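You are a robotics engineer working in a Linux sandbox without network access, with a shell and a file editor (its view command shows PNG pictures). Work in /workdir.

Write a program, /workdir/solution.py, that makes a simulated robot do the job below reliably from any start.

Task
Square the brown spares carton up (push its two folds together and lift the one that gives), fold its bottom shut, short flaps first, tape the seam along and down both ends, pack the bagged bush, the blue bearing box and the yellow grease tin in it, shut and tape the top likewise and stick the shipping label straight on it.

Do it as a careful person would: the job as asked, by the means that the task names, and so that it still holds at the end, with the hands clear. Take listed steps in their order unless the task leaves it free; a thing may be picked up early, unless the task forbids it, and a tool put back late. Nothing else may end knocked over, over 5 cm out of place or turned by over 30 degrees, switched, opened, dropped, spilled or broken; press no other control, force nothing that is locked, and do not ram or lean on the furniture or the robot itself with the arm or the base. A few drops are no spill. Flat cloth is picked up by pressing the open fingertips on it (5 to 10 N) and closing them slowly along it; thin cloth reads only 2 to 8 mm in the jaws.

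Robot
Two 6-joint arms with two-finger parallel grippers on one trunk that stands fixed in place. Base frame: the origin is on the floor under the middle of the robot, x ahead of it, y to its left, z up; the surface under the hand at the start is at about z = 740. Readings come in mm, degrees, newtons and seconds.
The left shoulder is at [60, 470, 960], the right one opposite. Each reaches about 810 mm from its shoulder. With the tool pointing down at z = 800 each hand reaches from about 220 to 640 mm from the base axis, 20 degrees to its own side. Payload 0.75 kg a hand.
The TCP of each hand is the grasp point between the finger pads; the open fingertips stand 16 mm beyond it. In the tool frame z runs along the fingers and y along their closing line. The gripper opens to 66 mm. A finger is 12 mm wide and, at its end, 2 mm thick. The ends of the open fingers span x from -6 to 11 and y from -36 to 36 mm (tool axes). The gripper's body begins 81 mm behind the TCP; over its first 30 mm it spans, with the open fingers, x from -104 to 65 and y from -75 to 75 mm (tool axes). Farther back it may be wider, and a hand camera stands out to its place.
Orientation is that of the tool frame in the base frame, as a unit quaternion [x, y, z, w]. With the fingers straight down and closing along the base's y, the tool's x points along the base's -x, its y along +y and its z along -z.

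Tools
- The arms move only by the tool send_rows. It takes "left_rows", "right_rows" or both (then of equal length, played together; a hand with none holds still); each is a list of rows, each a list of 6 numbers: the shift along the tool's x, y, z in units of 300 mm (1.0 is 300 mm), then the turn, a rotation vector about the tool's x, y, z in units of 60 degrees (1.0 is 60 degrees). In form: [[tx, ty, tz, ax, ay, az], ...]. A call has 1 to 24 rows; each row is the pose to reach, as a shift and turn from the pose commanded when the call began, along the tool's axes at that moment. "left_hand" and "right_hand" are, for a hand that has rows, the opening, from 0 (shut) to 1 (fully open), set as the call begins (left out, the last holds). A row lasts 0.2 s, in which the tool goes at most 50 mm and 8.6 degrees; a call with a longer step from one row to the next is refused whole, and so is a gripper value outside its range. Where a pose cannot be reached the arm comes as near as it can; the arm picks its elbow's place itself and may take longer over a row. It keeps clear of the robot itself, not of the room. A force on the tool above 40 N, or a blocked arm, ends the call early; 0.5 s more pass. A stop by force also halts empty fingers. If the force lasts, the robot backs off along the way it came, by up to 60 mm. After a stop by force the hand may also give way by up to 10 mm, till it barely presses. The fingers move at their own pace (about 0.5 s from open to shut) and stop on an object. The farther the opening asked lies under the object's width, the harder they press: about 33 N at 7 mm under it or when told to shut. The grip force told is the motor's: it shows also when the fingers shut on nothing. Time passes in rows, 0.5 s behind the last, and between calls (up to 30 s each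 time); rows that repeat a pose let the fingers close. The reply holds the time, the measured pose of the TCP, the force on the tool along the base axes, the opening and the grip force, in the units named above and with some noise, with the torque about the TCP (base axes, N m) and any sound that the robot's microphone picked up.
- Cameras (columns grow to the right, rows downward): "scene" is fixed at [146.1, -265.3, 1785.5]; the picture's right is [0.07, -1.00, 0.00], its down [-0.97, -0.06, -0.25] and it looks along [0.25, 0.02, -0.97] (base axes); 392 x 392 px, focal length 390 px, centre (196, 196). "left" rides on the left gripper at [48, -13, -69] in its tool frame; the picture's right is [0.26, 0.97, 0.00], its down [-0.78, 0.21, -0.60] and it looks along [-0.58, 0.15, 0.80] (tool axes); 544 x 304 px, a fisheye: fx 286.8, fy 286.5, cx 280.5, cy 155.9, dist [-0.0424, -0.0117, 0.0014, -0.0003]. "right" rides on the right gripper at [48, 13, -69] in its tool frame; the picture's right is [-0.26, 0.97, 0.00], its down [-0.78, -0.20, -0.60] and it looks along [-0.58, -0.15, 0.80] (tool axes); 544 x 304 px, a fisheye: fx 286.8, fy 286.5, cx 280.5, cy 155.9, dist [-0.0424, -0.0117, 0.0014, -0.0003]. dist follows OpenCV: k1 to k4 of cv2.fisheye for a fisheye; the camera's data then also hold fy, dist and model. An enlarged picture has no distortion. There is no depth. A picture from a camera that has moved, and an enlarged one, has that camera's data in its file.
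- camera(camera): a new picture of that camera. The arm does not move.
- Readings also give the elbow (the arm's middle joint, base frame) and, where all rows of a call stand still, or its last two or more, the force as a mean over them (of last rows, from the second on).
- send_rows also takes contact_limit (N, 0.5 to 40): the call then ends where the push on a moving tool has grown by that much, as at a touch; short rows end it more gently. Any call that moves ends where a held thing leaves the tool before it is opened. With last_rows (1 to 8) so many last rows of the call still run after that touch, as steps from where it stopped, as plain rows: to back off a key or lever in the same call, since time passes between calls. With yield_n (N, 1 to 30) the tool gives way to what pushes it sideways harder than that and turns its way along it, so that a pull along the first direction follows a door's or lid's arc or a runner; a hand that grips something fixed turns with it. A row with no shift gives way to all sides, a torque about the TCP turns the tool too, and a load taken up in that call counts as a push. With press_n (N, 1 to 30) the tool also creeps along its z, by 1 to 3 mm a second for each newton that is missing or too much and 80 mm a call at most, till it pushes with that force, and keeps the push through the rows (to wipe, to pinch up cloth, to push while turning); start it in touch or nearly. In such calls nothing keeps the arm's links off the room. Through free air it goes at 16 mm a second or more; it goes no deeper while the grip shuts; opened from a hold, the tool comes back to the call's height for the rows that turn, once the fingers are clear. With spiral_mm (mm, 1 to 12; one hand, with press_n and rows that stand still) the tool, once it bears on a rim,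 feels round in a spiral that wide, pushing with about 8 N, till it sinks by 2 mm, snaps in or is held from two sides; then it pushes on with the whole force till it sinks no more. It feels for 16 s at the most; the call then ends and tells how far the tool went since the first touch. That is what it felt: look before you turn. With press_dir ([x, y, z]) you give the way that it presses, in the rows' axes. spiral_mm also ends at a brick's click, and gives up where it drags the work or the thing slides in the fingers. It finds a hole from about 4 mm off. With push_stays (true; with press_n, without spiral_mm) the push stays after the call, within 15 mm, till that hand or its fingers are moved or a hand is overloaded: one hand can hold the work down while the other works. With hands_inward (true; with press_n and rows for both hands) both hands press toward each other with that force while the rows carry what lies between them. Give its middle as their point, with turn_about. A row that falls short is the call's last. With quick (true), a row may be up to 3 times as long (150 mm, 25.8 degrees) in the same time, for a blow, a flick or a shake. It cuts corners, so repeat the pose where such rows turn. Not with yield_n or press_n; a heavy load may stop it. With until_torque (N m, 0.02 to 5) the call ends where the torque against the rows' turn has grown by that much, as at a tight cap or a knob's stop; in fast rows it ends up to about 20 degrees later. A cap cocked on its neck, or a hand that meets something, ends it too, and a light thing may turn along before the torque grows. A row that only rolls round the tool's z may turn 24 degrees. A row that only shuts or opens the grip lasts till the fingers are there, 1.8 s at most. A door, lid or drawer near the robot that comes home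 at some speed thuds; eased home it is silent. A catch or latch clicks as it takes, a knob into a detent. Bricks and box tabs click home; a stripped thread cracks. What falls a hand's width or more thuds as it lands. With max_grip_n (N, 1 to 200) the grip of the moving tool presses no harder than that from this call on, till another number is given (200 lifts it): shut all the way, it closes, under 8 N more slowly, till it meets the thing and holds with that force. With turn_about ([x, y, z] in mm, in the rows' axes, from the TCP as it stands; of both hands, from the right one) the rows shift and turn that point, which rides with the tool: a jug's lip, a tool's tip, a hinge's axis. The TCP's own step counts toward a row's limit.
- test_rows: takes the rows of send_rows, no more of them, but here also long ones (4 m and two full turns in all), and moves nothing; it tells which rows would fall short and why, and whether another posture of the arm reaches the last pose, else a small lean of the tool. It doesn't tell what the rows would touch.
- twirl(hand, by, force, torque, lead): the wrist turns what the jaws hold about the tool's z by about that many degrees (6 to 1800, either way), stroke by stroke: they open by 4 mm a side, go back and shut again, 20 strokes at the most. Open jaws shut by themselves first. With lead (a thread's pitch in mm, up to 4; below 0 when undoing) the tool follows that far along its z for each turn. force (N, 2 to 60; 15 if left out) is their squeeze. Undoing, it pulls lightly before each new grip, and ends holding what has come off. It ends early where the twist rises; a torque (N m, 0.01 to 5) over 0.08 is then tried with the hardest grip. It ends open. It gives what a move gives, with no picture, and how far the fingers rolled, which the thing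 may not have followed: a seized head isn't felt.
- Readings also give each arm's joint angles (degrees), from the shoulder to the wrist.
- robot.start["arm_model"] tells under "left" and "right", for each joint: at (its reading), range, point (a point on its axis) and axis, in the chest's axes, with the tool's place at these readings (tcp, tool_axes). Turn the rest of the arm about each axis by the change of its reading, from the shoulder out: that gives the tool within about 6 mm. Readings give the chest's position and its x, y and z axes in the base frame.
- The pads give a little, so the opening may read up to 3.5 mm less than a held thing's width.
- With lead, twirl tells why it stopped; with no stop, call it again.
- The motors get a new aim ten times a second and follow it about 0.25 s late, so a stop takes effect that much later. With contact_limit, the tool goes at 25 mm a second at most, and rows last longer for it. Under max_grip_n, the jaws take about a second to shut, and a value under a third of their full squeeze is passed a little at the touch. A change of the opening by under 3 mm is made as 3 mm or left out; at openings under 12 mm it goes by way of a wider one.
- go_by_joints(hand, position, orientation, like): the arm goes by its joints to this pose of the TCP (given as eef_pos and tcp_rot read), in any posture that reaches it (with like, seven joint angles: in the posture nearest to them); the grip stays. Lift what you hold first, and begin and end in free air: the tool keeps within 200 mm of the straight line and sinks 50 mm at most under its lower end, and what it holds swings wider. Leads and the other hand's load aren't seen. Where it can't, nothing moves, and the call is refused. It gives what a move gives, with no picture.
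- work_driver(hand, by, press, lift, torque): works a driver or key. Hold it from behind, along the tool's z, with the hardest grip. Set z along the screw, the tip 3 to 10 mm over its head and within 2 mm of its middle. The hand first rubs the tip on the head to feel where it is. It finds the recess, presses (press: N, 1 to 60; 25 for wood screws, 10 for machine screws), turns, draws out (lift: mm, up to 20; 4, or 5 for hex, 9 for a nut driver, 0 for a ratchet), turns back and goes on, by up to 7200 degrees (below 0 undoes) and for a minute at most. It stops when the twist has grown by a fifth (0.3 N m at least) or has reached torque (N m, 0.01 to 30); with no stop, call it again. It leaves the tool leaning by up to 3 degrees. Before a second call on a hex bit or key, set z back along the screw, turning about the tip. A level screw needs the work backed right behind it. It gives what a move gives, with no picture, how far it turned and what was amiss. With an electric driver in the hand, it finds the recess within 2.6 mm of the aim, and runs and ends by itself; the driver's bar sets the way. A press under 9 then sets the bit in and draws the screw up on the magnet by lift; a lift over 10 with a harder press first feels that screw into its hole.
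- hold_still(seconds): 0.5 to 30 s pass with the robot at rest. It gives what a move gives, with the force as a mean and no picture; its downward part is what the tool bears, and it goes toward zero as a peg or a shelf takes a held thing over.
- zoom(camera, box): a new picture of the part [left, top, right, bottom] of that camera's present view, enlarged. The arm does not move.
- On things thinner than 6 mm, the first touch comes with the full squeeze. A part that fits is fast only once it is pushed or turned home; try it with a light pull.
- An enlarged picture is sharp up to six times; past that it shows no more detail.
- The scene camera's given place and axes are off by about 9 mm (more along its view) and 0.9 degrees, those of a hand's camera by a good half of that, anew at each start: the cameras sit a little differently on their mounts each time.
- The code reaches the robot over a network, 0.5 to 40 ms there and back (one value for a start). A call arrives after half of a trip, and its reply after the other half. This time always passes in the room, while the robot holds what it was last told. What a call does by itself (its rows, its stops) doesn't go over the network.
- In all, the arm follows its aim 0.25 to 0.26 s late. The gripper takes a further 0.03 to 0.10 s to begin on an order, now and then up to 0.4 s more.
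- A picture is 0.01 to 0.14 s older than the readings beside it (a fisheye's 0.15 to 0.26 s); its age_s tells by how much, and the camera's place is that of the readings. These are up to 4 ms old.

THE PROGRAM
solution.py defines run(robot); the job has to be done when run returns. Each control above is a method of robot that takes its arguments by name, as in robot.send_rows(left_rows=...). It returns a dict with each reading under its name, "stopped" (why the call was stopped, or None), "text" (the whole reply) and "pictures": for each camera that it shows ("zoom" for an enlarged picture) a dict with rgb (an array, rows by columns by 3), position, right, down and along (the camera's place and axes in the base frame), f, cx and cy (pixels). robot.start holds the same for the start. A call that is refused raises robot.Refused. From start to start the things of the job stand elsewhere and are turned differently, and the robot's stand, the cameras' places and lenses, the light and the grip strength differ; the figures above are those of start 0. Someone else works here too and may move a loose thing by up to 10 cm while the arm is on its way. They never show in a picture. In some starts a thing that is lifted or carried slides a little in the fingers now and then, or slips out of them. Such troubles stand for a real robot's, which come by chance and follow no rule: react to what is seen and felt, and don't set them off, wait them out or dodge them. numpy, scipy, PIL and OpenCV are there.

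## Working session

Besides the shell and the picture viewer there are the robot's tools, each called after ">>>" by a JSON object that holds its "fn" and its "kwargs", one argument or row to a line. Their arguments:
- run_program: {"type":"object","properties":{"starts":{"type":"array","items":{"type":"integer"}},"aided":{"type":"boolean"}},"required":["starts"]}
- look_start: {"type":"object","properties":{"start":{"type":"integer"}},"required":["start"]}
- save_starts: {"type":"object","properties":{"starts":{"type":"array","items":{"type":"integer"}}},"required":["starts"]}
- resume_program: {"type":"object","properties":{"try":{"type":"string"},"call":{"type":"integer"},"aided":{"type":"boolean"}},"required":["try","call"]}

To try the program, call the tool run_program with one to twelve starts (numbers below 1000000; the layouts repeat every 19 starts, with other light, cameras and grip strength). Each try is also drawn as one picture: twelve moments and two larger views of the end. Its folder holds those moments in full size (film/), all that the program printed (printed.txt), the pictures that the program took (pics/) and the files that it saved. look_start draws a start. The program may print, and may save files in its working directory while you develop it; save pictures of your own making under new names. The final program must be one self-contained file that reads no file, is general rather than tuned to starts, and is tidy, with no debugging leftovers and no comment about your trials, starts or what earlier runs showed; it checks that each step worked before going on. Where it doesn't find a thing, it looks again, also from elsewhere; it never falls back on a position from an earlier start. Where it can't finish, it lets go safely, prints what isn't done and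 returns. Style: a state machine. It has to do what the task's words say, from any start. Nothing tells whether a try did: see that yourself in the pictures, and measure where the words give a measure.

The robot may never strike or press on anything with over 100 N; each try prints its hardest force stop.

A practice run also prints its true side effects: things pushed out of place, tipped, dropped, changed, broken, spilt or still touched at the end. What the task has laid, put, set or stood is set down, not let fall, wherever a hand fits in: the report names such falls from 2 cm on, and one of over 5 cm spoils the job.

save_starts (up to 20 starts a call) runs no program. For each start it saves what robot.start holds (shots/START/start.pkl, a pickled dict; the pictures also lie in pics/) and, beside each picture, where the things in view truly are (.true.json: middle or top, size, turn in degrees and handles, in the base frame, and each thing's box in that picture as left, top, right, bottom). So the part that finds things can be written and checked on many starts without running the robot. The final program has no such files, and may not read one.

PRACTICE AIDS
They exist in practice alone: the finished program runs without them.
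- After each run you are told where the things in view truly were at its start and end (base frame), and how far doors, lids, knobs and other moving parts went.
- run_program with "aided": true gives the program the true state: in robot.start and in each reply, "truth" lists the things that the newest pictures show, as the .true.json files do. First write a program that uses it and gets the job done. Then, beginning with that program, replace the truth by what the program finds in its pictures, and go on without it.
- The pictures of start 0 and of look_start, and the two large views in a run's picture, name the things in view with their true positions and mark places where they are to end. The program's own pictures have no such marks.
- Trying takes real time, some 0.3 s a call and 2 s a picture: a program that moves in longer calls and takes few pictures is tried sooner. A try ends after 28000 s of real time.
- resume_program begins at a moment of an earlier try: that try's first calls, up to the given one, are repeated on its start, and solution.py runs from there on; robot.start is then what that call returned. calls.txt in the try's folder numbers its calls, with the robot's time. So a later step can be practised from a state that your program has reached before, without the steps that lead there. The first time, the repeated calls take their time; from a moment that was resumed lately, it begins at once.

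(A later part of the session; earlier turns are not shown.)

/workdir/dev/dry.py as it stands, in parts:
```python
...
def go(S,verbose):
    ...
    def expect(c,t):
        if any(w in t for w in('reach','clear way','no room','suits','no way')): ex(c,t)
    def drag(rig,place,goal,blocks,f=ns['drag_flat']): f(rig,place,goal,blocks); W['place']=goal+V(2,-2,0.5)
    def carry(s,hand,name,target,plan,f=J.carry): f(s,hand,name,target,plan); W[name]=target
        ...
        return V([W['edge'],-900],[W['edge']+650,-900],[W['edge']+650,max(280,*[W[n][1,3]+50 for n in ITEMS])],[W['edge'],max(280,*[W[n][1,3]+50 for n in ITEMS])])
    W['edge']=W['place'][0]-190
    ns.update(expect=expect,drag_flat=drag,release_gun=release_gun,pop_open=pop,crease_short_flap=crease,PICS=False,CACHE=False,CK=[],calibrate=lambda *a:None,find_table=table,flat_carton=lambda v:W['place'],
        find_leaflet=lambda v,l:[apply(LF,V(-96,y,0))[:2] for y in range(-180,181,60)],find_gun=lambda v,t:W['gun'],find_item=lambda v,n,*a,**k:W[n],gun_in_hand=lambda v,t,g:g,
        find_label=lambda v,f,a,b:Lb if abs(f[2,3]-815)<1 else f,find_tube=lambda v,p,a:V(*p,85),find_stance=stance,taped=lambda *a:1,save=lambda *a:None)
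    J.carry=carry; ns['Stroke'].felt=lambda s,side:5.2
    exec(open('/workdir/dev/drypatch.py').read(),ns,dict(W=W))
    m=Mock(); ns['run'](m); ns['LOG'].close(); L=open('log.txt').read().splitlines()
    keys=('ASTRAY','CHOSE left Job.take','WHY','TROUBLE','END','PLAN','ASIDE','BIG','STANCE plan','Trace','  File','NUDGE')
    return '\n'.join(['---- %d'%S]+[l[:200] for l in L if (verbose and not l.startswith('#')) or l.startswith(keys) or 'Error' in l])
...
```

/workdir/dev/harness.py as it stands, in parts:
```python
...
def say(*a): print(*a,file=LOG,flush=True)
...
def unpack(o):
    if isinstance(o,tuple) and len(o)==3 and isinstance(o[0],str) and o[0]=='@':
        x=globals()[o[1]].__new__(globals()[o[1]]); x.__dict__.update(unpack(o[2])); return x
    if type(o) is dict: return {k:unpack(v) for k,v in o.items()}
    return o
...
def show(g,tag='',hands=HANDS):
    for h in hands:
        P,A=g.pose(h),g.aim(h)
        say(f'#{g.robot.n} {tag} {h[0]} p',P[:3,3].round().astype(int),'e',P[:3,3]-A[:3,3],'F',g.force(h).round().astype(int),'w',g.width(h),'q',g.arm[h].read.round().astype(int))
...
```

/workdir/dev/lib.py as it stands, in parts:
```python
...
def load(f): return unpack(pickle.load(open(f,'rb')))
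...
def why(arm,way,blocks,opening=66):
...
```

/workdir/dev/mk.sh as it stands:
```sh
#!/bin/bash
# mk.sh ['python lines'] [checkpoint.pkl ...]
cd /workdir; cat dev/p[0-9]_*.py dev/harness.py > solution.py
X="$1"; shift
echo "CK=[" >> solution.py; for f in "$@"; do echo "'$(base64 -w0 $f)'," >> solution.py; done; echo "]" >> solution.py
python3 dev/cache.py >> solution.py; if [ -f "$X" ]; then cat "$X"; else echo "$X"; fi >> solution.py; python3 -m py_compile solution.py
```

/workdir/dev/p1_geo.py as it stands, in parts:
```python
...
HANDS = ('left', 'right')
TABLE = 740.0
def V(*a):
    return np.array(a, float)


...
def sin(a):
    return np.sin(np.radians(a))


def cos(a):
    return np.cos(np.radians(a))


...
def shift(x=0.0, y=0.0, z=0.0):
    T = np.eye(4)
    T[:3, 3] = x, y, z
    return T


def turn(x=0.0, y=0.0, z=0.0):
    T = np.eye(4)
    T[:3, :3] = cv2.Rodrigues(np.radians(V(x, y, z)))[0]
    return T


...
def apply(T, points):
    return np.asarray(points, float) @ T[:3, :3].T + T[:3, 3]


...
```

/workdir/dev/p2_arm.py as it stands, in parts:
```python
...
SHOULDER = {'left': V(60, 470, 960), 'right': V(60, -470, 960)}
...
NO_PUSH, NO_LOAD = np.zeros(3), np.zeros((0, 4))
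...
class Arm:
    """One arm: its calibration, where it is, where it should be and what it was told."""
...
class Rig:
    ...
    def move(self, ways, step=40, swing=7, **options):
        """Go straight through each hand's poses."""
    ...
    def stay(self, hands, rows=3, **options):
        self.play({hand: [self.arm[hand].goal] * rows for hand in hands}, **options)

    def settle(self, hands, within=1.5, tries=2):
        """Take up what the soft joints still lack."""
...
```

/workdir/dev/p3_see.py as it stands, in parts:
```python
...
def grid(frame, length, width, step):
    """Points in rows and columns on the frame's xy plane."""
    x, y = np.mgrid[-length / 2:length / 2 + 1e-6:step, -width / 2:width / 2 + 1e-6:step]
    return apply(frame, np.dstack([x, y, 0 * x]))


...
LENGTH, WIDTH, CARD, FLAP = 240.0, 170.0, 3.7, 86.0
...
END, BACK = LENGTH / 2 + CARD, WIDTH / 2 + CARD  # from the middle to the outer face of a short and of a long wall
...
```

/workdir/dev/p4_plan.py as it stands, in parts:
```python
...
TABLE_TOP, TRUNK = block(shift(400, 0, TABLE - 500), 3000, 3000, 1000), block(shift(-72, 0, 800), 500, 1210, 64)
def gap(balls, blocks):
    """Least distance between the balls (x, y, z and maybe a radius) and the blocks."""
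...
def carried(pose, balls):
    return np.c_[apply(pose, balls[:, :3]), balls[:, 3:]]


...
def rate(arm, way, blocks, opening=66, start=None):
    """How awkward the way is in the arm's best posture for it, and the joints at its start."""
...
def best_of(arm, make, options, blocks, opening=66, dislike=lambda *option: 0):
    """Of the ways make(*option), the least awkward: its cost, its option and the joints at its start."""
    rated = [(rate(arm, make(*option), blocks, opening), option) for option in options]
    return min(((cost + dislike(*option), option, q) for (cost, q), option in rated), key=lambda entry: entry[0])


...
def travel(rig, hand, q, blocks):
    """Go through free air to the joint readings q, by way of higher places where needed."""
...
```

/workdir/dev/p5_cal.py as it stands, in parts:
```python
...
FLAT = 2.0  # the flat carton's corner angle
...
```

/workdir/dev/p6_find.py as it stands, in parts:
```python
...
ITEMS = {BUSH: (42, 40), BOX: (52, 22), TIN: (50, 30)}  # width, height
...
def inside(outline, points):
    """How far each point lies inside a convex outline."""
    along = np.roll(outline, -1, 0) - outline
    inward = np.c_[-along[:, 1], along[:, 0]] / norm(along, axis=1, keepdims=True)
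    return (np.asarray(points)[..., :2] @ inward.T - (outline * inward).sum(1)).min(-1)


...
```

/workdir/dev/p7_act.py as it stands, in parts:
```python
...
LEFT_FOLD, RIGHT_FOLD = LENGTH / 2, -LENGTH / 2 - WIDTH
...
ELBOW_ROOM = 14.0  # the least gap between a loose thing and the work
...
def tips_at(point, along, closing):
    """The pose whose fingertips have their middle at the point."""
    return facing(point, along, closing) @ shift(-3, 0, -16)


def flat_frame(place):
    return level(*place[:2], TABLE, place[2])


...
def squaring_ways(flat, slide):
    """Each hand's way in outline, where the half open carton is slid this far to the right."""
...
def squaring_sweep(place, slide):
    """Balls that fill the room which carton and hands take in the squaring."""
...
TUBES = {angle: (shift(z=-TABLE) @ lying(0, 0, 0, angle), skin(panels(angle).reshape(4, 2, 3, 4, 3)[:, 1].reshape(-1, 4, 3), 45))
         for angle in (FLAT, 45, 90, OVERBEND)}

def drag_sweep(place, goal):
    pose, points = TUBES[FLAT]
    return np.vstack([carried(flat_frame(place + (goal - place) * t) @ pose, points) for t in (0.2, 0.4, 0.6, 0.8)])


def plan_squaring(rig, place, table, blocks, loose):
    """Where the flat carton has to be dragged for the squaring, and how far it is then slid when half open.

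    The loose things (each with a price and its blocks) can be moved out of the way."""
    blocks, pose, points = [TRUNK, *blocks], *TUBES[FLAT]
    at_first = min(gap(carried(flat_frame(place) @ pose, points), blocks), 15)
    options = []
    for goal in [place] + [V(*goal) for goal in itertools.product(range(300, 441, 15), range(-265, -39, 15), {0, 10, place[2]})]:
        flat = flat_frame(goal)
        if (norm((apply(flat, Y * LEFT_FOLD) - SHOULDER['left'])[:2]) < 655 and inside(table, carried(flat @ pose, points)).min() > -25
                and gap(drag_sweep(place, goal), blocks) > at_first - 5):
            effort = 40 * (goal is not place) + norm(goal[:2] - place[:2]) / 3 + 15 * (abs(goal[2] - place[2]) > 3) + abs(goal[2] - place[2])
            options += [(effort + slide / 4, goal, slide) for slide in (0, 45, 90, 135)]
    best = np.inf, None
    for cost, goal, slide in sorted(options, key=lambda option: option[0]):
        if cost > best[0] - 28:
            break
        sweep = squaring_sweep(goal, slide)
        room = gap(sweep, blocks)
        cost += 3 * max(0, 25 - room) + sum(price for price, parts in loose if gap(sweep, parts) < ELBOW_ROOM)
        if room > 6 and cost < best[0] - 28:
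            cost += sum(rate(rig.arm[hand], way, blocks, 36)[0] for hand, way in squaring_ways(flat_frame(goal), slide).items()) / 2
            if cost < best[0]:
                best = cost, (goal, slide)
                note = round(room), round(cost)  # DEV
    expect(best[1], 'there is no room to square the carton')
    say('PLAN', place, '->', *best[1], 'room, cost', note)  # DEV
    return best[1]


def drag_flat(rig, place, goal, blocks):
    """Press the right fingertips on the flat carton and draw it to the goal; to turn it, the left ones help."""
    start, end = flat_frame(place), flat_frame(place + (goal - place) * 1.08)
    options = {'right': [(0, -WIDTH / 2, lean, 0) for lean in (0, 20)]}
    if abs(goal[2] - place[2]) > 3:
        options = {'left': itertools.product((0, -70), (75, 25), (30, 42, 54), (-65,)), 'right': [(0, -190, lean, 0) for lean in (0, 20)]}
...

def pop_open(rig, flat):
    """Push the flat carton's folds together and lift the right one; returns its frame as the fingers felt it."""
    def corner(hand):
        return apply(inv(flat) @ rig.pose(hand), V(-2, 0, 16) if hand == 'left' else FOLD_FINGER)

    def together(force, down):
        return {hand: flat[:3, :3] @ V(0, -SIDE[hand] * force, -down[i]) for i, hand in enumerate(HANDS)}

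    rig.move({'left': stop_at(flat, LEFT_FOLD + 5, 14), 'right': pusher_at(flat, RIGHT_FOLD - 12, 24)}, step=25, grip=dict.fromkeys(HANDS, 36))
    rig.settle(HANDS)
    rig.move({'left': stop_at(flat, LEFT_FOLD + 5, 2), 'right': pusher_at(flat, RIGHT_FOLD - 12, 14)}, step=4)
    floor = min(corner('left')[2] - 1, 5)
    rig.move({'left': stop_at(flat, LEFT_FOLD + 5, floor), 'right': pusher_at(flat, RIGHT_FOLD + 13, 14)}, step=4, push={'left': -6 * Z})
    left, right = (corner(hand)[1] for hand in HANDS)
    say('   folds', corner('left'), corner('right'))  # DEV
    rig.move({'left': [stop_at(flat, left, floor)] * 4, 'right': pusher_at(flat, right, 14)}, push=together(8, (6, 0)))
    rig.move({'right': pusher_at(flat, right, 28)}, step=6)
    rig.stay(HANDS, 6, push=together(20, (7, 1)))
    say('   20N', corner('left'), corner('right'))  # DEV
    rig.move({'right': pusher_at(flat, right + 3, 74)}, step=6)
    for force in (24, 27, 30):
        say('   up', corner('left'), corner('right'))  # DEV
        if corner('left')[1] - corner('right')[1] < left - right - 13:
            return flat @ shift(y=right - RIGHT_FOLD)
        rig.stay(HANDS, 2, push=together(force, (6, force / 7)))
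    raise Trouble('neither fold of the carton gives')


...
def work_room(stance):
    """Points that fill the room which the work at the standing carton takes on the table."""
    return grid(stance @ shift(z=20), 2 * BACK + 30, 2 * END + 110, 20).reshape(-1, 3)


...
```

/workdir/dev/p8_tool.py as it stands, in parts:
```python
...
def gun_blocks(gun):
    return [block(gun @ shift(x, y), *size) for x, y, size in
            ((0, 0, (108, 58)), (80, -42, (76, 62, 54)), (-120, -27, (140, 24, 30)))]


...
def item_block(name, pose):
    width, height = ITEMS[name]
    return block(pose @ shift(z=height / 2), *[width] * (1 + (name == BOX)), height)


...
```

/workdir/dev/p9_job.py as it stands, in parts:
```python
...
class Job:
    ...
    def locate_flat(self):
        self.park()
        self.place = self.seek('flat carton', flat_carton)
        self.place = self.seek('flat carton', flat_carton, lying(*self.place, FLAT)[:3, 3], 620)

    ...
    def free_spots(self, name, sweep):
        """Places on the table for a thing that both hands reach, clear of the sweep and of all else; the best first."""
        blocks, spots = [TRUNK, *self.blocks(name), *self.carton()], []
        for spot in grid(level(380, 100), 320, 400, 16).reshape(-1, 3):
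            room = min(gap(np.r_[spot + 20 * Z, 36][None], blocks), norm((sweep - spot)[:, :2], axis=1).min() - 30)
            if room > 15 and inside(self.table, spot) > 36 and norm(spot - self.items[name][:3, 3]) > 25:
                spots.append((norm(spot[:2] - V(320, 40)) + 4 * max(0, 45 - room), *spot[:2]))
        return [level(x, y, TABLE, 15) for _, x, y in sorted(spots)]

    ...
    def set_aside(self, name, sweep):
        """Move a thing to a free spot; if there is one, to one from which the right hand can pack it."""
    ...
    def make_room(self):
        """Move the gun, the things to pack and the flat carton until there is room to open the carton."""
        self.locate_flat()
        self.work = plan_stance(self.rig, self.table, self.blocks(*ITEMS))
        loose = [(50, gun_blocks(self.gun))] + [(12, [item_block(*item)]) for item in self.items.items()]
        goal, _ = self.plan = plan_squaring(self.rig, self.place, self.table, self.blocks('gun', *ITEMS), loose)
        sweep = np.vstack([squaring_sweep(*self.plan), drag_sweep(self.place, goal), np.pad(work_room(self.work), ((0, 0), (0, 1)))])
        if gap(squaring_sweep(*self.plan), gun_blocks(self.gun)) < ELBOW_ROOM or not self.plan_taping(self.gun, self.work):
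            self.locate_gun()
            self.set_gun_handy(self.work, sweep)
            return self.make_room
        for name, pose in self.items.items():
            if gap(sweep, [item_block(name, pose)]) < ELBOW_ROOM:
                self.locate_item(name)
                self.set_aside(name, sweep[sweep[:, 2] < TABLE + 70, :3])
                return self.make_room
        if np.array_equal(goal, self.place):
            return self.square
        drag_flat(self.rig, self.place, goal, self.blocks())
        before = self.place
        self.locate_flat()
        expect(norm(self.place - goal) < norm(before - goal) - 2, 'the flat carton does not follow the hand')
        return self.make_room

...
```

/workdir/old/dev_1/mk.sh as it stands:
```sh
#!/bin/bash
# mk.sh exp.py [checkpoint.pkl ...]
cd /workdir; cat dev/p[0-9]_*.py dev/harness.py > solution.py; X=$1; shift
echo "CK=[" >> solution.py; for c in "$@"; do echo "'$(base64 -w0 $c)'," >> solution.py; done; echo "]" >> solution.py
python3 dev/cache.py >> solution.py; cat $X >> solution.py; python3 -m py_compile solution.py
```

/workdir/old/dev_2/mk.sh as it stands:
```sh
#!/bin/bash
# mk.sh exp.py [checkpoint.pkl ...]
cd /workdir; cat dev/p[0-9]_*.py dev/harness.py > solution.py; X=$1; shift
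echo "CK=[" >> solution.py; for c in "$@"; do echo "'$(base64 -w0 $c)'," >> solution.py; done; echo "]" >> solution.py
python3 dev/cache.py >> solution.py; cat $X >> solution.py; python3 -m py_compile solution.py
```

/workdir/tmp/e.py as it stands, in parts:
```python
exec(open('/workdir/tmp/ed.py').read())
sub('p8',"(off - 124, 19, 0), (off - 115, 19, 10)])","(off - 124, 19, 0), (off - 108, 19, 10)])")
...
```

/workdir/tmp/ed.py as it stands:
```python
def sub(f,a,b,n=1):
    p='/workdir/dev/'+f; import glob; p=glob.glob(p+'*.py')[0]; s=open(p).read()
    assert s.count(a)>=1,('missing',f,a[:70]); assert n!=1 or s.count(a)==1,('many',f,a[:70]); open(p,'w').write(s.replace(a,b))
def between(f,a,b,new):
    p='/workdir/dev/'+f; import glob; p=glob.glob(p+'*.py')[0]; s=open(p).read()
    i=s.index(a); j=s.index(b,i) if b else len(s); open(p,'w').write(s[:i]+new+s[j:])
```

View /workdir/runs/070_start18/film.png

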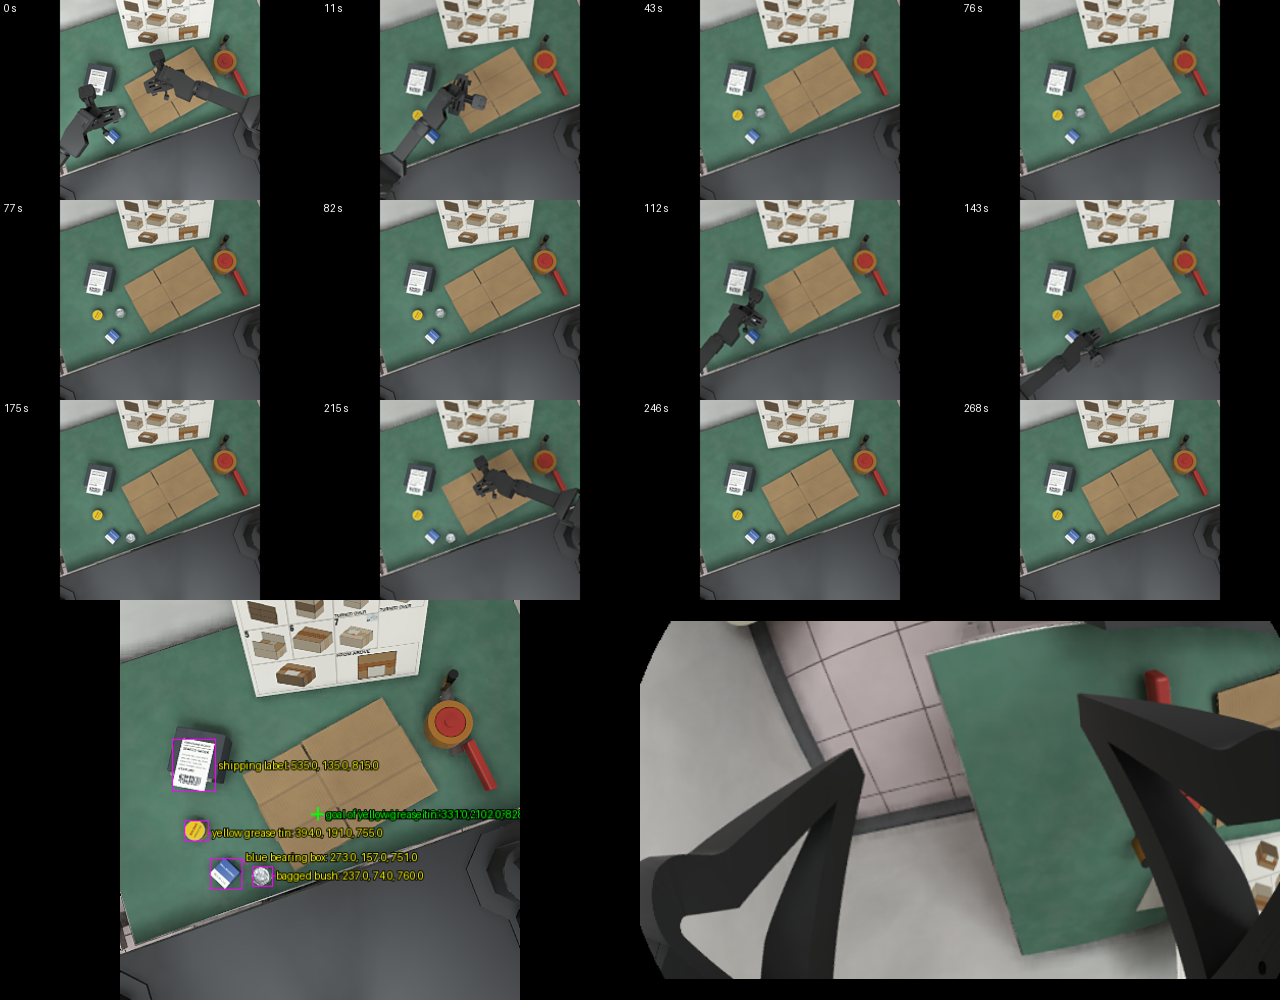

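```bash
cd /workdir; cat dev/lib.py | head -50; cat dev/drypatch.py; ls runs/070_start18/ck*; cat > tmp/q.py <<'E'
exec(open('/workdir/dev/lib.py').read())
import glob
n,p,st=pickle.load(open(sorted(glob.glob('/workdir/runs/070_start18/ck*make_room.pkl'))[-2],'rb')); job=unpack(p)
rig=job.rig; print(job.place)
blocks=[TRUNK,*job.blocks('gun',*ITEMS)]
for place in (job.place,V(375,-85,10),V(381.9,-106.6,10.6)):
  for slide in (0,45,90,135):
    sw=squaring_sweep(place,slide)
    print(place,slide,round(gap(sw,blocks)),'gun',round(gap(sw,gun_blocks(job.gun))),[round(gap(sw,[item_block(*i)])) for i in job.items.items()],[round(min(999,rate(rig.arm[h],w,blocks,36)[0])) for h,w in squaring_ways(flat_frame(place),slide).items()], norm((apply(flat_frame(place), Y * LEFT_FOLD) - SHOULDER['left'])[:2]).round())
E
python3 tmp/q.py
```

```text
import glob,pickle,json,time,os,sys
for f in sorted(glob.glob('/workdir/dev/p[0-9]_*.py')): exec(compile(open(f).read(),f,'exec'))
np.set_printoptions(precision=1, suppress=True, linewidth=200)
say=print
h_=open('/workdir/dev/harness.py').read(); exec(h_[h_.index('def pack'):h_.index('def save')])
def load(f): return unpack(pickle.load(open(f,'rb')))
def truth(s):
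    T={}
    for c in ('left','right','scene'): T.update({t['name']:t for t in json.load(open(f'/workdir/shots/{s}/pics/000_{c}.true.json'))['things']})
    return T
def trueplace(T):
    for n,off in (('left wall',V(0,35)),('back wall',V(0,-170))):
        t=T.get('brown spares carton '+n)
        if t:
            yaw=bearing(-V(*t['axis'])); return V(*(V(*t['centre'][:2])-turn(z=yaw)[:2,:2]@off),yaw)
def ortho(v,z,x0,x1,y0,y1,k=3,T=np.eye(4)):
    xs=np.arange(x0,x1,1/k); ys=np.arange(y1,y0,-1/k)
    P=np.stack([*np.meshgrid(xs,ys),np.full((len(ys),len(xs)),z)],-1)
    u=v.project(apply(T,P)).astype(np.float32)-0.5
    im=cv2.remap(v.rgb[:,:,::-1],u[...,0],u[...,1],cv2.INTER_CUBIC).copy()
    for x in range(int(np.ceil(x0/20))*20,x1,20):
        cv2.line(im,(int((x-x0)*k),0),(int((x-x0)*k),8),(255,255,255)); cv2.putText(im,str(x),(int((x-x0)*k)-10,20),0,0.33,(255,255,255))
        for y in range(int(np.ceil(y0/20))*20,y1,20):
            cv2.circle(im,(int((x-x0)*k),int((y1-y)*k)),1,(255,255,255),-1)
    for y in range(int(np.ceil(y0/20))*20,y1,20): cv2.putText(im,str(y),(0,int((y1-y)*k)+4),0,0.33,(255,255,255))
    return im
def why(arm,way,blocks,opening=66):
    way=dense(way); out=[]
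    for first in inverse(arm.hand,way[0]):
        path=[first]
        for i,T in enumerate(way):
            q=arm.solve(T,path[-1],-90)
            if q is None: out.append('reach@%d/%d'%(i,len(way))); break
            path.append(q)
        else:
            path=np.array(path[1:]); G=np.array([[gap(hull(arm,q,opening)[len(arm.load):-4],[TABLE_TOP])]+[gap(hull(arm,q,opening),[b]) for b in [TRUNK]+blocks] for q in path]); i,j=np.unravel_index(G.argmin(),G.shape)
            m=np.minimum(path-LIMITS[:,0],LIMITS[:,1]-path); a,b=np.unravel_index(m.argmin(),m.shape)
            out.append('room %.0f(b%d@%d/%d) jolt %.0f@%d marg %.0f(q%d@%d) q5 %.0f q3 %.0f'%(G.min(),j,i,len(way),np.abs(np.diff(path,axis=0)).max(initial=0),np.abs(np.diff(path,axis=0)).max(1,initial=0).argmax() if len(path)>1 else 0,m.min(),b+1,a,np.abs(path[:,4]).min(),path[:,2].min()))
    return ' | '.join(out) or 'reach@0'
_h=open('/workdir/dev/lib.py').read(); exec(_h[_h.index('def why'):],globals())
def _choose(arm,make,options,blocks,opening=66,*a,f=choose):
    options=list(options)
    try: return f(arm,make,options,blocks,opening,*a)
    except Trouble:
        for o in options[:24]: say('WHY',V(*o),why(arm,make(*o),blocks,opening))
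        raise
globals().update(choose=_choose,TRIES=1)
runs/070_start18/ck_000_survey.pkl
runs/070_start18/ck_009_calibrate.pkl
runs/070_start18/ck_057_survey.pkl
runs/070_start18/ck_073_make_room.pkl
runs/070_start18/ck_090_make_room.pkl
runs/070_start18/ck_109_make_room.pkl
runs/070_start18/ck_122_make_room.pkl
runs/070_start18/ck_134_make_room.pkl
runs/070_start18/ck_146_make_room.pkl
runs/070_start18/ck_158_make_room.pkl
[377.3 -90.5  10.2]
[377.3 -90.5  10.2] 0 10 gun 12 [13, 13, 38] [126, 25] 532.0
[377.3 -90.5  10.2] 45 15 gun 12 [32, 47, 61] [130, 25] 532.0
[377.3 -90.5  10.2] 90 35 gun 12 [42, 47, 61] [125, 26] 532.0
[377.3 -90.5  10.2] 135 35 gun 12 [42, 47, 61] [133, 27] 532.0
[375. -85.  10.] 0 6 gun 16 [7, 10, 35] [125, 28] 527.0
[375. -85.  10.] 45 16 gun 16 [30, 44, 58] [130, 25] 527.0
[375. -85.  10.] 90 31 gun 16 [36, 44, 58] [126, 26] 527.0
[375. -85.  10.] 135 31 gun 16 [36, 44, 58] [131, 27] 527.0
[ 381.9 -106.6   10.6] 0 2 gun -6 [22, 25, 48] [131, 24] 548.0
[ 381.9 -106.6   10.6] 45 19 gun -6 [37, 58, 72] [131, 25] 548.0
[ 381.9 -106.6   10.6] 90 33 gun -6 [59, 58, 72] [129, 26] 548.0
[ 381.9 -106.6   10.6] 135 33 gun -6 [59, 58, 72] [135, 26] 548.0
```

```bash
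cd /workdir; cat >> tmp/q.py <<'E'
print(why(rig.arm['left'],squaring_ways(flat_frame(job.place),90)['left'],blocks,36))
E
python3 tmp/q.py | tail -1; dev/mk.sh ''; timeout 560 python3 dev/dry.py 1,10,12 | grep -vE "^STANCE" | cut -c1-170 | head -60; ls tmp/dry12
```

```text
room 11(b0@10/15) jolt 34@9 marg 22(q2@8) q5 18 q3 82 | room 11(b0@10/15) jolt 34@9 marg 14(q4@0) q5 19 q3 82
---- 1
PLAN [ 407. -162.  -21.] -> [ 345. -235.    0.] 45 room, cost (20, 202)
WHY [  0.  75.  30. -65.   1.] room -24(b6@3/11) jolt 14@5 marg 3(q2@7) q5 42 q3 36 | room -24(b6@3/11) jolt 173@6 marg -1(q4@6) q5 42 q3 36
WHY [  0.  75.  30. -65.  -1.] room -6(b6@4/11) jolt 346@6 marg -0(q6@10) q5 41 q3 40 | room -6(b6@4/11) jolt 353@6 marg -3(q4@10) q5 41 q3 40
WHY [  0.  75.  42. -65.   1.] room -37(b6@3/11) jolt 28@6 marg 10(q2@3) q5 19 q3 57 | room -37(b6@3/11) jolt 159@6 marg 8(q4@6) q5 19 q3 57
WHY [  0.  75.  42. -65.  -1.] room -37(b6@3/11) jolt 157@6 marg 1(q4@10) q5 17 q3 59 | room -37(b6@3/11) jolt 157@6 marg 3(q6@10) q5 17 q3 59
WHY [  0.  75.  54. -65.   1.] room -43(b6@2/11) jolt 67@6 marg 11(q2@3) q5 3 q3 66 | room -43(b6@2/11) jolt 67@6 marg 11(q2@3) q5 3 q3 66
WHY [  0.  75.  54. -65.  -1.] room -53(b6@3/11) jolt 87@6 marg 10(q2@3) q5 4 q3 67 | room -53(b6@3/11) jolt 87@6 marg 10(q2@3) q5 4 q3 67
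WHY [  0.  25.  30. -65.   1.] reach@0
WHY [  0.  25.  30. -65.  -1.] reach@0
WHY [  0.  25.  42. -65.   1.] room 10(b6@3/11) jolt 19@5 marg -5(q2@7) q5 30 q3 27 | room 10(b6@3/11) jolt 169@6 marg -5(q2@7) q5 30 q3 27
WHY [  0.  25.  42. -65.  -1.] room -37(b6@3/11) jolt 342@6 marg -3(q2@7) q5 29 q3 32 | room -37(b6@3/11) jolt 348@6 marg -3(q2@7) q5 29 q3 32
WHY [  0.  25.  54. -65.   1.] room 0(b6@3/11) jolt 59@6 marg 2(q2@7) q5 7 q3 49 | room 0(b6@3/11) jolt 127@6 marg 2(q2@7) q5 7 q3 49
WHY [  0.  25.  54. -65.  -1.] room -44(b6@3/11) jolt 118@6 marg 3(q2@7) q5 6 q3 51 | room -44(b6@3/11) jolt 118@6 marg 3(q2@7) q5 6 q3 51
WHY [-70.  75.  30. -65.   1.] room -5(b6@3/12) jolt 14@5 marg 10(q2@8) q5 31 q3 51 | room -5(b6@3/12) jolt 172@6 marg 1(q4@6) q5 31 q3 51
WHY [-70.  75.  30. -65.  -1.] room -7(b6@3/12) jolt 346@6 marg -1(q6@7) q5 30 q3 53 | room -7(b6@3/12) jolt 352@6 marg -3(q4@7) q5 30 q3 53
WHY [-70.  75.  42. -65.   1.] room -19(b6@3/12) jolt 37@6 marg 15(q2@8) q5 11 q3 68 | room -19(b6@3/12) jolt 149@6 marg 15(q2@8) q5 11 q3 68
WHY [-70.  75.  42. -65.  -1.] room -20(b6@3/12) jolt 145@6 marg 4(q4@7) q5 10 q3 70 | room -20(b6@3/12) jolt 145@6 marg 5(q6@7) q5 10 q3 70
WHY [-70.  75.  54. -65.   1.] room -29(b6@3/12) jolt 146@6 marg 16(q2@8) q5 9 q3 78 | room -29(b6@3/12) jolt 46@7 marg 16(q2@8) q5 9 q3 78
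WHY [-70.  75.  54. -65.  -1.] room -30(b6@3/12) jolt 149@6 marg 5(q6@7) q5 10 q3 79 | room -30(b6@3/12) jolt 149@6 marg 7(q4@7) q5 10 q3 79
WHY [-70.  25.  30. -65.   1.] reach@7/11 | reach@7/11
WHY [-70.  25.  30. -65.  -1.] reach@7/11 | reach@7/11
WHY [-70.  25.  42. -65.   1.] room -10(b1@7/11) jolt 28@4 marg 3(q2@7) q5 18 q3 44 | room -10(b1@7/11) jolt 159@5 marg 3(q2@7) q5 18 q3 44
WHY [-70.  25.  42. -65.  -1.] room -14(b1@7/11) jolt 157@5 marg -0(q4@6) q5 17 q3 47 | room -14(b1@7/11) jolt 157@5 marg 1(q6@6) q5 17 q3 47
WHY [-70.  25.  54. -65.   1.] room -21(b1@7/11) jolt 54@5 marg 7(q2@7) q5 2 q3 59 | room -21(b1@7/11) jolt 54@5 marg 7(q2@7) q5 2 q3 59
WHY [-70.  25.  54. -65.  -1.] room -22(b1@7/11) jolt 84@5 marg 7(q2@7) q5 3 q3 60 | room -22(b1@7/11) jolt 84@5 marg 7(q2@7) q5 3 q3 60
TROUBLE make_room the left arm finds no clear way to do it | expect:113 < expect:37 < choose:662 < _choose:4 < drag_flat:1156 < drag:38 < make_room:1974
END t 11 calls 25 ['square the carton', 'shut and tape its bottom', 'pack the bagged bush', 'pack the blue bearing box', 'pack the yellow grease tin', 'shut and tape its 
---- 10
PLAN [ 470. -245.    0.] -> [ 405. -205.    0.] 0 room, cost (25, 139)
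ASIDE bagged bush left [431.  41.] [332.  60.]
PLAN [ 470. -245.    0.] -> [ 405. -205.    0.] 0 room, cost (25, 127)
PLAN [ 407.  -207.     0.5] -> [ 405.  -205.     0.5] 0 room, cost (26, 103)
PLAN [ 407. -207.    1.] -> [ 405. -205.    1.] 0 room, cost (27, 103)
PLAN [ 407.  -207.     1.5] -> [ 407.  -207.     1.5] 0 room, cost (27, 63)
ASIDE blue bearing box left [551. 107.] [332.  60.]
ASIDE yellow grease tin left [454. 125.] [332.  60.]
CHOSE left Job.take_label.make [ -1. -36.  49. -42.] 155 [ 50.  42.  66. -17.  32. 115.]
END t 827 calls 518 [] {}
---- 12
TROUBLE make_room there is no room to square the carton | expect:113 < expect:37 < plan_squaring:1138 < make_room:1961
END t 13 calls 25 ['square the carton', 'shut and tape its bottom', 'pack the bagged bush', 'pack the blue bearing box', 'pack the yellow grease tin', 'shut and tape its 
cal.pkl
log.txt
```

```bash
cd /workdir; cat >> dev/drypatch.py <<'E'
def _ps(rig,place,table,blocks,loose,f=plan_squaring):
    pickle.dump((place,table,blocks,loose),open('ps.pkl','wb')); return f(rig,place,table,blocks,loose)
globals().update(plan_squaring=_ps)
E
timeout 560 python3 dev/dry.py 12 >/dev/null; cat > tmp/q.py <<'E'
exec(open('/workdir/dev/lib.py').read())
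place,table,blocks,loose=pickle.load(open('tmp/dry12/ps.pkl','rb')); blocks=[TRUNK,*blocks]
arm={h:Arm(h) for h in HANDS}
print(place,table,[(inv(f)[:3,3].round(),h) for f,h in blocks])
pose,points=TUBES[FLAT]
at_first = min(gap(carried(flat_frame(place) @ pose, points), blocks), 15); print(at_first)
for goal in [V(*g) for g in itertools.product(range(285, 400, 15), range(-265, -150, 15), {0, 10})]:
    flat=flat_frame(goal)
    a=norm((apply(flat, Y * LEFT_FOLD) - SHOULDER['left'])[:2]); d=gap(drag_sweep(place, goal), blocks)
    if a>665 or d<at_first-12: continue
    for slide in (0,45,90):
        sw=squaring_sweep(goal,slide); G=[round(gap(sw,[b])) for b in blocks]
        if min(G)>-4: print(goal,slide,round(a),round(d),G,[round(gap(sw,p)) for _,p in loose],why(arm['left'],squaring_ways(flat,slide)['left'],blocks[1:],36).split('|')[0],'R',round(min(999,rate(arm['right'],squaring_ways(flat,slide)['right'],blocks,36)[0])))
E
python3 tmp/q.py | head -60
```

```text
[ 278. -240.    1.] [[  88. -900.]
 [ 738. -900.]
 [ 738.  280.]
 [  88.  280.]] [(array([-72.,   0., 800.]), array([250., 605.,  32.])), (array([ 609., -392.,  858.]), array([ 50., 260., 150.])), (array([403.,  31., 778.]), array([59. , 60. , 37.5]))]
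14.667085560574833
[ 315. -250.    0.] 45 652 15 [4, 59, 19] [-16, 52, 125, 194] room 11(b0@9/14) jolt 27@8 marg 6(q2@7) q5 23 q3 49  R 34
[ 315. -250.    0.] 90 652 15 [4, 59, 25] [-16, 52, 126, 222] reach@8/15  R 33
[ 315. -235.    0.] 45 638 15 [4, 60, 7] [-3, 41, 113, 182] room 7(b3@9/14) jolt 29@8 marg 10(q2@7) q5 23 q3 56  R 35
[ 315. -235.    0.] 90 638 15 [4, 59, 17] [-3, 41, 113, 208] room 11(b0@10/15) jolt 22@9 marg -4(q2@8) q5 24 q3 28  R 35
[ 315. -220.    0.] 90 624 15 [4, 59, 5] [11, 31, 101, 193] room 5(b3@5/15) jolt 25@9 marg 2(q2@8) q5 24 q3 40  R 35
[ 315. -205.    0.] 90 611 15 [4, 59, -1] [19, 23, 90, 178] room -1(b3@5/15) jolt 27@9 marg 6(q2@8) q5 23 q3 49  R 36
[ 330. -250.    0.] 45 658 15 [19, 45, 11] [-21, 59, 131, 194] room 8(b3@12/14) jolt 25@8 marg 4(q2@7) q5 25 q3 45  R 33
[ 330. -250.    0.] 90 658 15 [19, 44, 11] [-21, 59, 133, 222] reach@8/15  R 32
[ 330. -250.   10.] 90 651 15 [-1, 2, 22] [-21, 48, 121, 228] reach@8/15  R 30
[ 330. -235.    0.] 45 644 15 [19, 45, 0] [-7, 49, 121, 181] room 0(b3@9/14) jolt 26@8 marg 8(q2@7) q5 24 q3 53  R 33
[ 330. -235.    0.] 90 644 15 [19, 44, 6] [-7, 49, 121, 207] reach@8/15  R 33
[ 330. -235.   10.] 90 638 15 [-1, 2, 18] [-7, 35, 108, 213] room 11(b0@10/15) jolt 25@9 marg -2(q2@8) q5 14 q3 31  R 30
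[ 330. -220.    0.] 90 631 15 [19, 44, -3] [7, 39, 109, 192] room -3(b3@5/15) jolt 23@9 marg -1(q2@8) q5 25 q3 35  R 33
[ 330. -220.   10.] 90 624 15 [-1, 2, 15] [7, 24, 95, 198] room 11(b0@10/15) jolt 31@9 marg 3(q2@8) q5 13 q3 43  R 30
[ 330. -205.   10.] 90 610 15 [-1, 2, 11] [16, 16, 83, 184] room 8(b3@11/15) jolt 38@9 marg 7(q2@8) q5 13 q3 51  R 30
```

```bash
cd /workdir; python3 - <<'E'
exec(open('/workdir/tmp/ed.py').read())
between('p7','def drag_sweep','def pop_open','''def drag_sweep(place, goal):
    pose, points = TUBES[FLAT]
    return np.vstack([carried(flat_frame(place + (goal - place) * t) @ pose, points) for t in (0.25, 0.5, 0.75, 1)])


def drag_room(place, blocks):
    """How near the flat carton may come to the blocks when it is dragged from this place."""
    return min(gap(drag_sweep(place, place), blocks), 15) - 5


def plan_squaring(rig, place, table, blocks, loose):
    """Where the flat carton has to be dragged for the squaring, and how far it is then slid when half open.

    The loose things (each with a price and its blocks) can be moved out of the way."""
    blocks, pose, points = [TRUNK, *blocks], *TUBES[FLAT]
    least, options = drag_room(place, blocks), []
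    for goal in [place] + [V(*goal) for goal in itertools.product(range(300, 441, 10), range(-265, -39, 10), {0, 10, place[2]})]:
        flat = flat_frame(goal)
        if (norm((apply(flat, Y * LEFT_FOLD) - SHOULDER['left'])[:2]) < 665 and inside(table, carried(flat @ pose, points)).min() > -25
                and gap(drag_sweep(place, goal), blocks) > least):
            effort = 40 * (goal is not place) + norm(goal[:2] - place[:2]) / 3 + 15 * (abs(goal[2] - place[2]) > 3) + abs(goal[2] - place[2])
            options += [(effort + slide / 4, goal, slide) for slide in (0, 45, 90, 135)]
    best = np.inf, None
    for cost, goal, slide in sorted(options, key=lambda option: option[0]):
        if cost > best[0] - 28:
            break
        sweep, spare = squaring_sweep(goal, slide), 6 * (goal is not place)  # a drag misses its goal by a little
        room = gap(sweep, blocks) - spare
        cost += 3 * max(0, 25 - room) + sum(price for price, parts in loose if gap(sweep, parts) - spare < ELBOW_ROOM)
        if room > 2 and cost < best[0] - 28:
            cost += sum(rate(rig.arm[hand], way, blocks, 36)[0] for hand, way in squaring_ways(flat_frame(goal), slide).items()) / 2
            if cost < best[0]:
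                best = cost, (goal, slide)
                note = round(room), round(cost)  # DEV
    expect(best[1], 'there is no room to square the carton')
    say('PLAN', place, '->', *best[1], 'room, cost', note)  # DEV
    return best[1]


def plan_drag(rig, place, goal, blocks):
    """Each hand's way and its first joints, to draw the flat carton to the goal; None if there are none.

    The right fingertips press on the carton; to turn it, the left ones help."""
    start, end = flat_frame(place), flat_frame(goal)
    options = {'right': [(0, -WIDTH / 2, lean, 0, flip) for lean in (0, 20) for flip in (1, -1)]}
    if abs(goal[2] - place[2]) > 3:
        options = {'left': itertools.product((0, -35, -70), (75, 50, 25), (30, 42, 54), (-65,), (1,)),
                   'right': [(0, -190, lean, 0, flip) for lean in (0, 20) for flip in (1, -1)]}

    def make(x, y, lean, toward, flip):
        tips = shift(x, y) @ turn(z=toward) @ tips_at(Z * (12 + 5 * sin(lean)), V(sin(lean), 0, -cos(lean)), flip * Y)
        return [shift(z=z) @ frame @ tips for frame, z in ((start, 80), (start, 15), (start, 0), (end, 0), (end, 20), (end, 80))]

    best = {hand: best_of(rig.arm[hand], make, options[hand], blocks) for hand in options}
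    say('CHOSE drag', goal, *[(round(min(c, 999)), o) for c, o, q in best.values()])  # DEV
    if all(q is not None for _, _, q in best.values()) and gap(drag_sweep(place, goal), blocks) > drag_room(place, blocks):
        return {hand: (make(*option), q) for hand, (_, option, q) in best.items()}
    return None


def drag_flat(rig, place, goal, blocks):
    """Draw the flat carton to the goal, or to a stop on the way there; returns where it should now lie."""
    halfway = (place + goal)[:2] / 2
    stops = goal, V(*halfway, goal[2]), V(*place[:2], goal[2]), V(*halfway, place[2])
    stop, plan = next(((stop, plan) for stop in stops if (plan := plan_drag(rig, place, stop, blocks))), (None, None))
    expect(plan, 'the arms find no clear way to drag the carton')
    ways = {hand: way for hand, (way, _) in plan.items()}
    for hand, (_, q) in plan.items():
        travel(rig, hand, q, blocks)
    rig.move({hand: way[1] for hand, way in ways.items()}, grip=dict.fromkeys(ways, 66))
    rig.move({hand: way[2] for hand, way in ways.items()}, step=6)
    rig.stay(ways, push=dict.fromkeys(ways, -8 * Z))
    legs = {hand: (way[3] - way[2])[:3, 3] for hand, way in ways.items()}
    rig.move({hand: [way[3]] * 3 for hand, way in ways.items()}, step=8, swing=2,
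             push={hand: 3 * leg / max(norm(leg), 4) - 8 * Z for hand, leg in legs.items()})
    rig.settle(ways, 3.5)
    show(rig, 'dragged', ways)  # DEV
    rig.stay(ways, 2, push=dict.fromkeys(ways, -6 * Z))
    rig.move({hand: way[4] for hand, way in ways.items()}, step=8, push=dict.fromkeys(ways, NO_PUSH))
    rig.move({hand: way[5] for hand, way in ways.items()})
    return stop


''')
sub('p7','''    """Points that fill the room which the work at the standing carton takes on the table."""
    return grid(stance @ shift(z=20), 2 * BACK + 30, 2 * END + 110, 20).reshape(-1, 3)''','''    """Balls that fill the room which the work at the standing carton takes on the table."""
    return np.pad(grid(stance @ shift(z=20), 2 * BACK + 30, 2 * END + 110, 20).reshape(-1, 3), ((0, 0), (0, 1)))''')
sub('p9',"np.pad(work_room(self.work), ((0, 0), (0, 1)))])","work_room(self.work)])")
sub('p9',"self.set_aside(name, sweep[sweep[:, 2] < TABLE + 70, :3])","self.set_aside(name, sweep)")
sub('p9',"norm((sweep - spot)[:, :2], axis=1).min() - 30)","gap(sweep, [item_block(name, shift(*spot))]) - 10)")
sub('p9','''        drag_flat(self.rig, self.place, goal, self.blocks())
        before = self.place
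        self.locate_flat()
        expect(norm(self.place - goal) < norm(before - goal) - 2, 'the flat carton does not follow the hand')
''','''        before, goal = self.place, drag_flat(self.rig, self.place, goal, self.blocks())
        self.locate_flat()
        expect(norm(self.place - goal) < max(norm(before - goal) - 2, 8), 'the flat carton does not follow the hand')
''')
s=open('dev/dry.py').read()
s=s.replace("f(rig,place,goal,blocks); W['place']=goal+V(2,-2,0.5)","goal=f(rig,place,goal,blocks); W['place']=goal+V(2,-2,0.5); return goal").replace("keys=('ASTRAY',","keys=('CHOSE drag','ASTRAY',")
open('dev/dry.py','w').write(s)
E
dev/mk.sh ''; time timeout 560 python3 dev/dry.py 1,10,12,18 | grep -vE "^STANCE" | cut -c1-170 | head -60; nproc
```

```text
---- 1
PLAN [ 407. -162.  -21.] -> [ 340. -245.    0.] 45 room, cost (22, 200)
CHOSE drag [ 340. -245.    0.] (999, (0, 75, 30, -65, 1)) (30, (0, -190, 0, 0, 1))
CHOSE drag [ 373.5 -203.5    0. ] (87, (-70, 50, 30, -65, 1)) (25, (0, -190, 0, 0, 1))
PLAN [ 375.5 -205.5    0.5] -> [ 340. -245.    0.] 45 room, cost (22, 147)
CHOSE drag [ 340. -245.    0.] (15, (0, -85.0, 0, 0, 1))
PLAN [ 342.  -247.     0.5] -> [ 340. -245.    0.] 45 room, cost (22, 130)
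CHOSE drag [ 340. -245.    0.] (16, (0, -85.0, 0, 0, 1))
PLAN [ 342.  -247.     0.5] -> [ 340. -245.    0.] 45 room, cost (22, 130)
CHOSE drag [ 340. -245.    0.] (16, (0, -85.0, 0, 0, 1))
PLAN [ 342.  -247.     0.5] -> [ 340. -245.    0.] 45 room, cost (22, 130)
CHOSE drag [ 340. -245.    0.] (16, (0, -85.0, 0, 0, 1))
PLAN [ 342.  -247.     0.5] -> [ 340. -245.    0.] 45 room, cost (22, 130)
CHOSE drag [ 340. -245.    0.] (16, (0, -85.0, 0, 0, 1))
PLAN [ 342.  -247.     0.5] -> [ 340. -245.    0.] 45 room, cost (22, 130)
CHOSE drag [ 340. -245.    0.] (16, (0, -85.0, 0, 0, 1))
PLAN [ 342.  -247.     0.5] -> [ 340. -245.    0.] 45 room, cost (22, 130)
CHOSE drag [ 340. -245.    0.] (16, (0, -85.0, 0, 0, 1))
PLAN [ 342.  -247.     0.5] -> [ 340. -245.    0.] 45 room, cost (22, 130)
CHOSE drag [ 340. -245.    0.] (16, (0, -85.0, 0, 0, 1))
PLAN [ 342.  -247.     0.5] -> [ 340. -245.    0.] 45 room, cost (22, 130)
CHOSE drag [ 340. -245.    0.] (16, (0, -85.0, 0, 0, 1))
PLAN [ 342.  -247.     0.5] -> [ 340. -245.    0.] 45 room, cost (22, 130)
CHOSE drag [ 340. -245.    0.] (16, (0, -85.0, 0, 0, 1))
PLAN [ 342.  -247.     0.5] -> [ 340. -245.    0.] 45 room, cost (22, 130)
CHOSE drag [ 340. -245.    0.] (16, (0, -85.0, 0, 0, 1))
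PLAN [ 342.  -247.     0.5] -> [ 340. -245.    0.] 45 room, cost (22, 130)
CHOSE drag [ 340. -245.    0.] (16, (0, -85.0, 0, 0, 1))
PLAN [ 342.  -247.     0.5] -> [ 340. -245.    0.] 45 room, cost (22, 130)
CHOSE drag [ 340. -245.    0.] (16, (0, -85.0, 0, 0, 1))
PLAN [ 342.  -247.     0.5] -> [ 340. -245.    0.] 45 room, cost (22, 130)
CHOSE drag [ 340. -245.    0.] (16, (0, -85.0, 0, 0, 1))
PLAN [ 342.  -247.     0.5] -> [ 340. -245.    0.] 45 room, cost (22, 130)
CHOSE drag [ 340. -245.    0.] (16, (0, -85.0, 0, 0, 1))
END t 244 calls 265 ['square the carton', 'shut and tape its bottom', 'pack the bagged bush', 'pack the blue bearing box', 'pack the yellow grease tin', 'shut and tape it
---- 10
PLAN [ 470. -245.    0.] -> [ 400. -215.    0.] 0 room, cost (26, 140)
ASIDE bagged bush left [431.  41.] [332.  92.]
PLAN [ 470. -245.    0.] -> [ 400. -215.    0.] 0 room, cost (26, 128)
CHOSE drag [ 400. -215.    0.] (14, (0, -85.0, 0, 0, 1))
PLAN [ 402.  -217.     0.5] -> [ 402.  -217.     0.5] 0 room, cost (31, 63)
ASIDE blue bearing box left [551. 107.] [332.  76.]
ASIDE yellow grease tin left [454. 125.] [332.  60.]
CHOSE left Job.take_label.make [ -1. -36.  49. -42.] 155 [ 50.  42.  66. -17.  32. 115.]
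END t 805 calls 496 [] {}
---- 12
PLAN [ 278. -240.    1.] -> [ 320. -255.    0.] 45 room, cost (3, 255)
NUDGE [ 368.4 -603.9] 31 -> [ 420. -680.] 10
PLAN [ 278. -240.    1.] -> [ 320. -255.    0.] 45 room, cost (3, 205)
CHOSE drag [ 320. -255.    0.] (18, (0, -85.0, 0, 0, 1))
PLAN [ 322.  -257.     0.5] -> [ 320. -255.    0.] 45 room, cost (3, 190)
CHOSE drag [ 320. -255.    0.] (17, (0, -85.0, 0, 0, 1))
PLAN [ 322.  -257.     0.5] -> [ 320. -255.    0.] 45 room, cost (3, 190)
CHOSE drag [ 320. -255.    0.] (17, (0, -85.0, 0, 0, 1))
PLAN [ 322.  -257.     0.5] -> [ 320. -255.    0.] 45 room, cost (3, 190)
CHOSE drag [ 320. -255.    0.] (17, (0, -85.0, 0, 0, 1))
PLAN [ 322.  -257.     0.5] -> [ 320. -255.    0.] 45 room, cost (3, 190)
CHOSE drag [ 320. -255.    0.] (17, (0, -85.0, 0, 0, 1))
PLAN [ 322.  -257.     0.5] -> [ 320. -255.    0.] 45 room, cost (3, 190)
CHOSE drag [ 320. -255.    0.] (17, (0, -85.0, 0, 0, 1))
2
real	2m31.175s
user	4m23.905s
sys	0m0.315s
```

```bash
cd /workdir; python3 - <<'E'
exec(open('/workdir/tmp/ed.py').read())
sub('p7',"for slide in (0, 45, 90, 135)]\n    best","for slide in range(0, 136, 5 if goal is place else 45)]\n    best")
sub('p7',"for hand, way in squaring_ways(flat_frame(goal), slide).items()) / 2","for hand, way in squaring_ways(flat_frame(goal), slide or spare).items()) / 2")
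E
dev/mk.sh ''; time timeout 560 python3 dev/dry.py 1,12 | grep -vE "^STANCE" | cut -c1-170 | head -40
```

```text
---- 1
PLAN [ 407. -162.  -21.] -> [ 340. -245.    0.] 45 room, cost (22, 200)
CHOSE drag [ 340. -245.    0.] (999, (0, 75, 30, -65, 1)) (30, (0, -190, 0, 0, 1))
CHOSE drag [ 373.5 -203.5    0. ] (87, (-70, 50, 30, -65, 1)) (25, (0, -190, 0, 0, 1))
PLAN [ 375.5 -205.5    0.5] -> [ 340. -245.    0.] 45 room, cost (22, 147)
CHOSE drag [ 340. -245.    0.] (15, (0, -85.0, 0, 0, 1))
PLAN [ 342.  -247.     0.5] -> [ 342.  -247.     0.5] 30 room, cost (25, 77)
ASIDE bagged bush left [269. 177.] [316.  12.]
ASIDE blue bearing box right [232. -16.] [332.  28.]
CHOSE left Job.take_label.make [  1.   0.  49. -42.] 61 [ 73.  26.  95. -49.  56.   9.]
END t 819 calls 498 [] {}
---- 12
PLAN [ 278. -240.    1.] -> [ 320. -255.    0.] 45 room, cost (3, 255)
NUDGE [ 368.4 -603.9] 31 -> [ 420. -680.] 10
PLAN [ 278. -240.    1.] -> [ 320. -255.    0.] 45 room, cost (3, 205)
CHOSE drag [ 320. -255.    0.] (18, (0, -85.0, 0, 0, 1))
PLAN [ 322.  -257.     0.5] -> [ 322.  -257.     0.5] 35 room, cost (10, 128)
ASIDE blue bearing box left [240. 118.] [284. 140.]
ASIDE yellow grease tin left [332. 224.] [268. 124.]
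NUDGE [ 420. -680.] 10 -> [ 368.4 -603.9] 31
CHOSE left Job.take_label.make [  1.   0.  49. -42.] 127 [ 79.  40.  70. -42.  78.  17.]
END t 808 calls 506 [] {}
real	0m29.573s
user	0m51.309s
sys	0m0.176s
```

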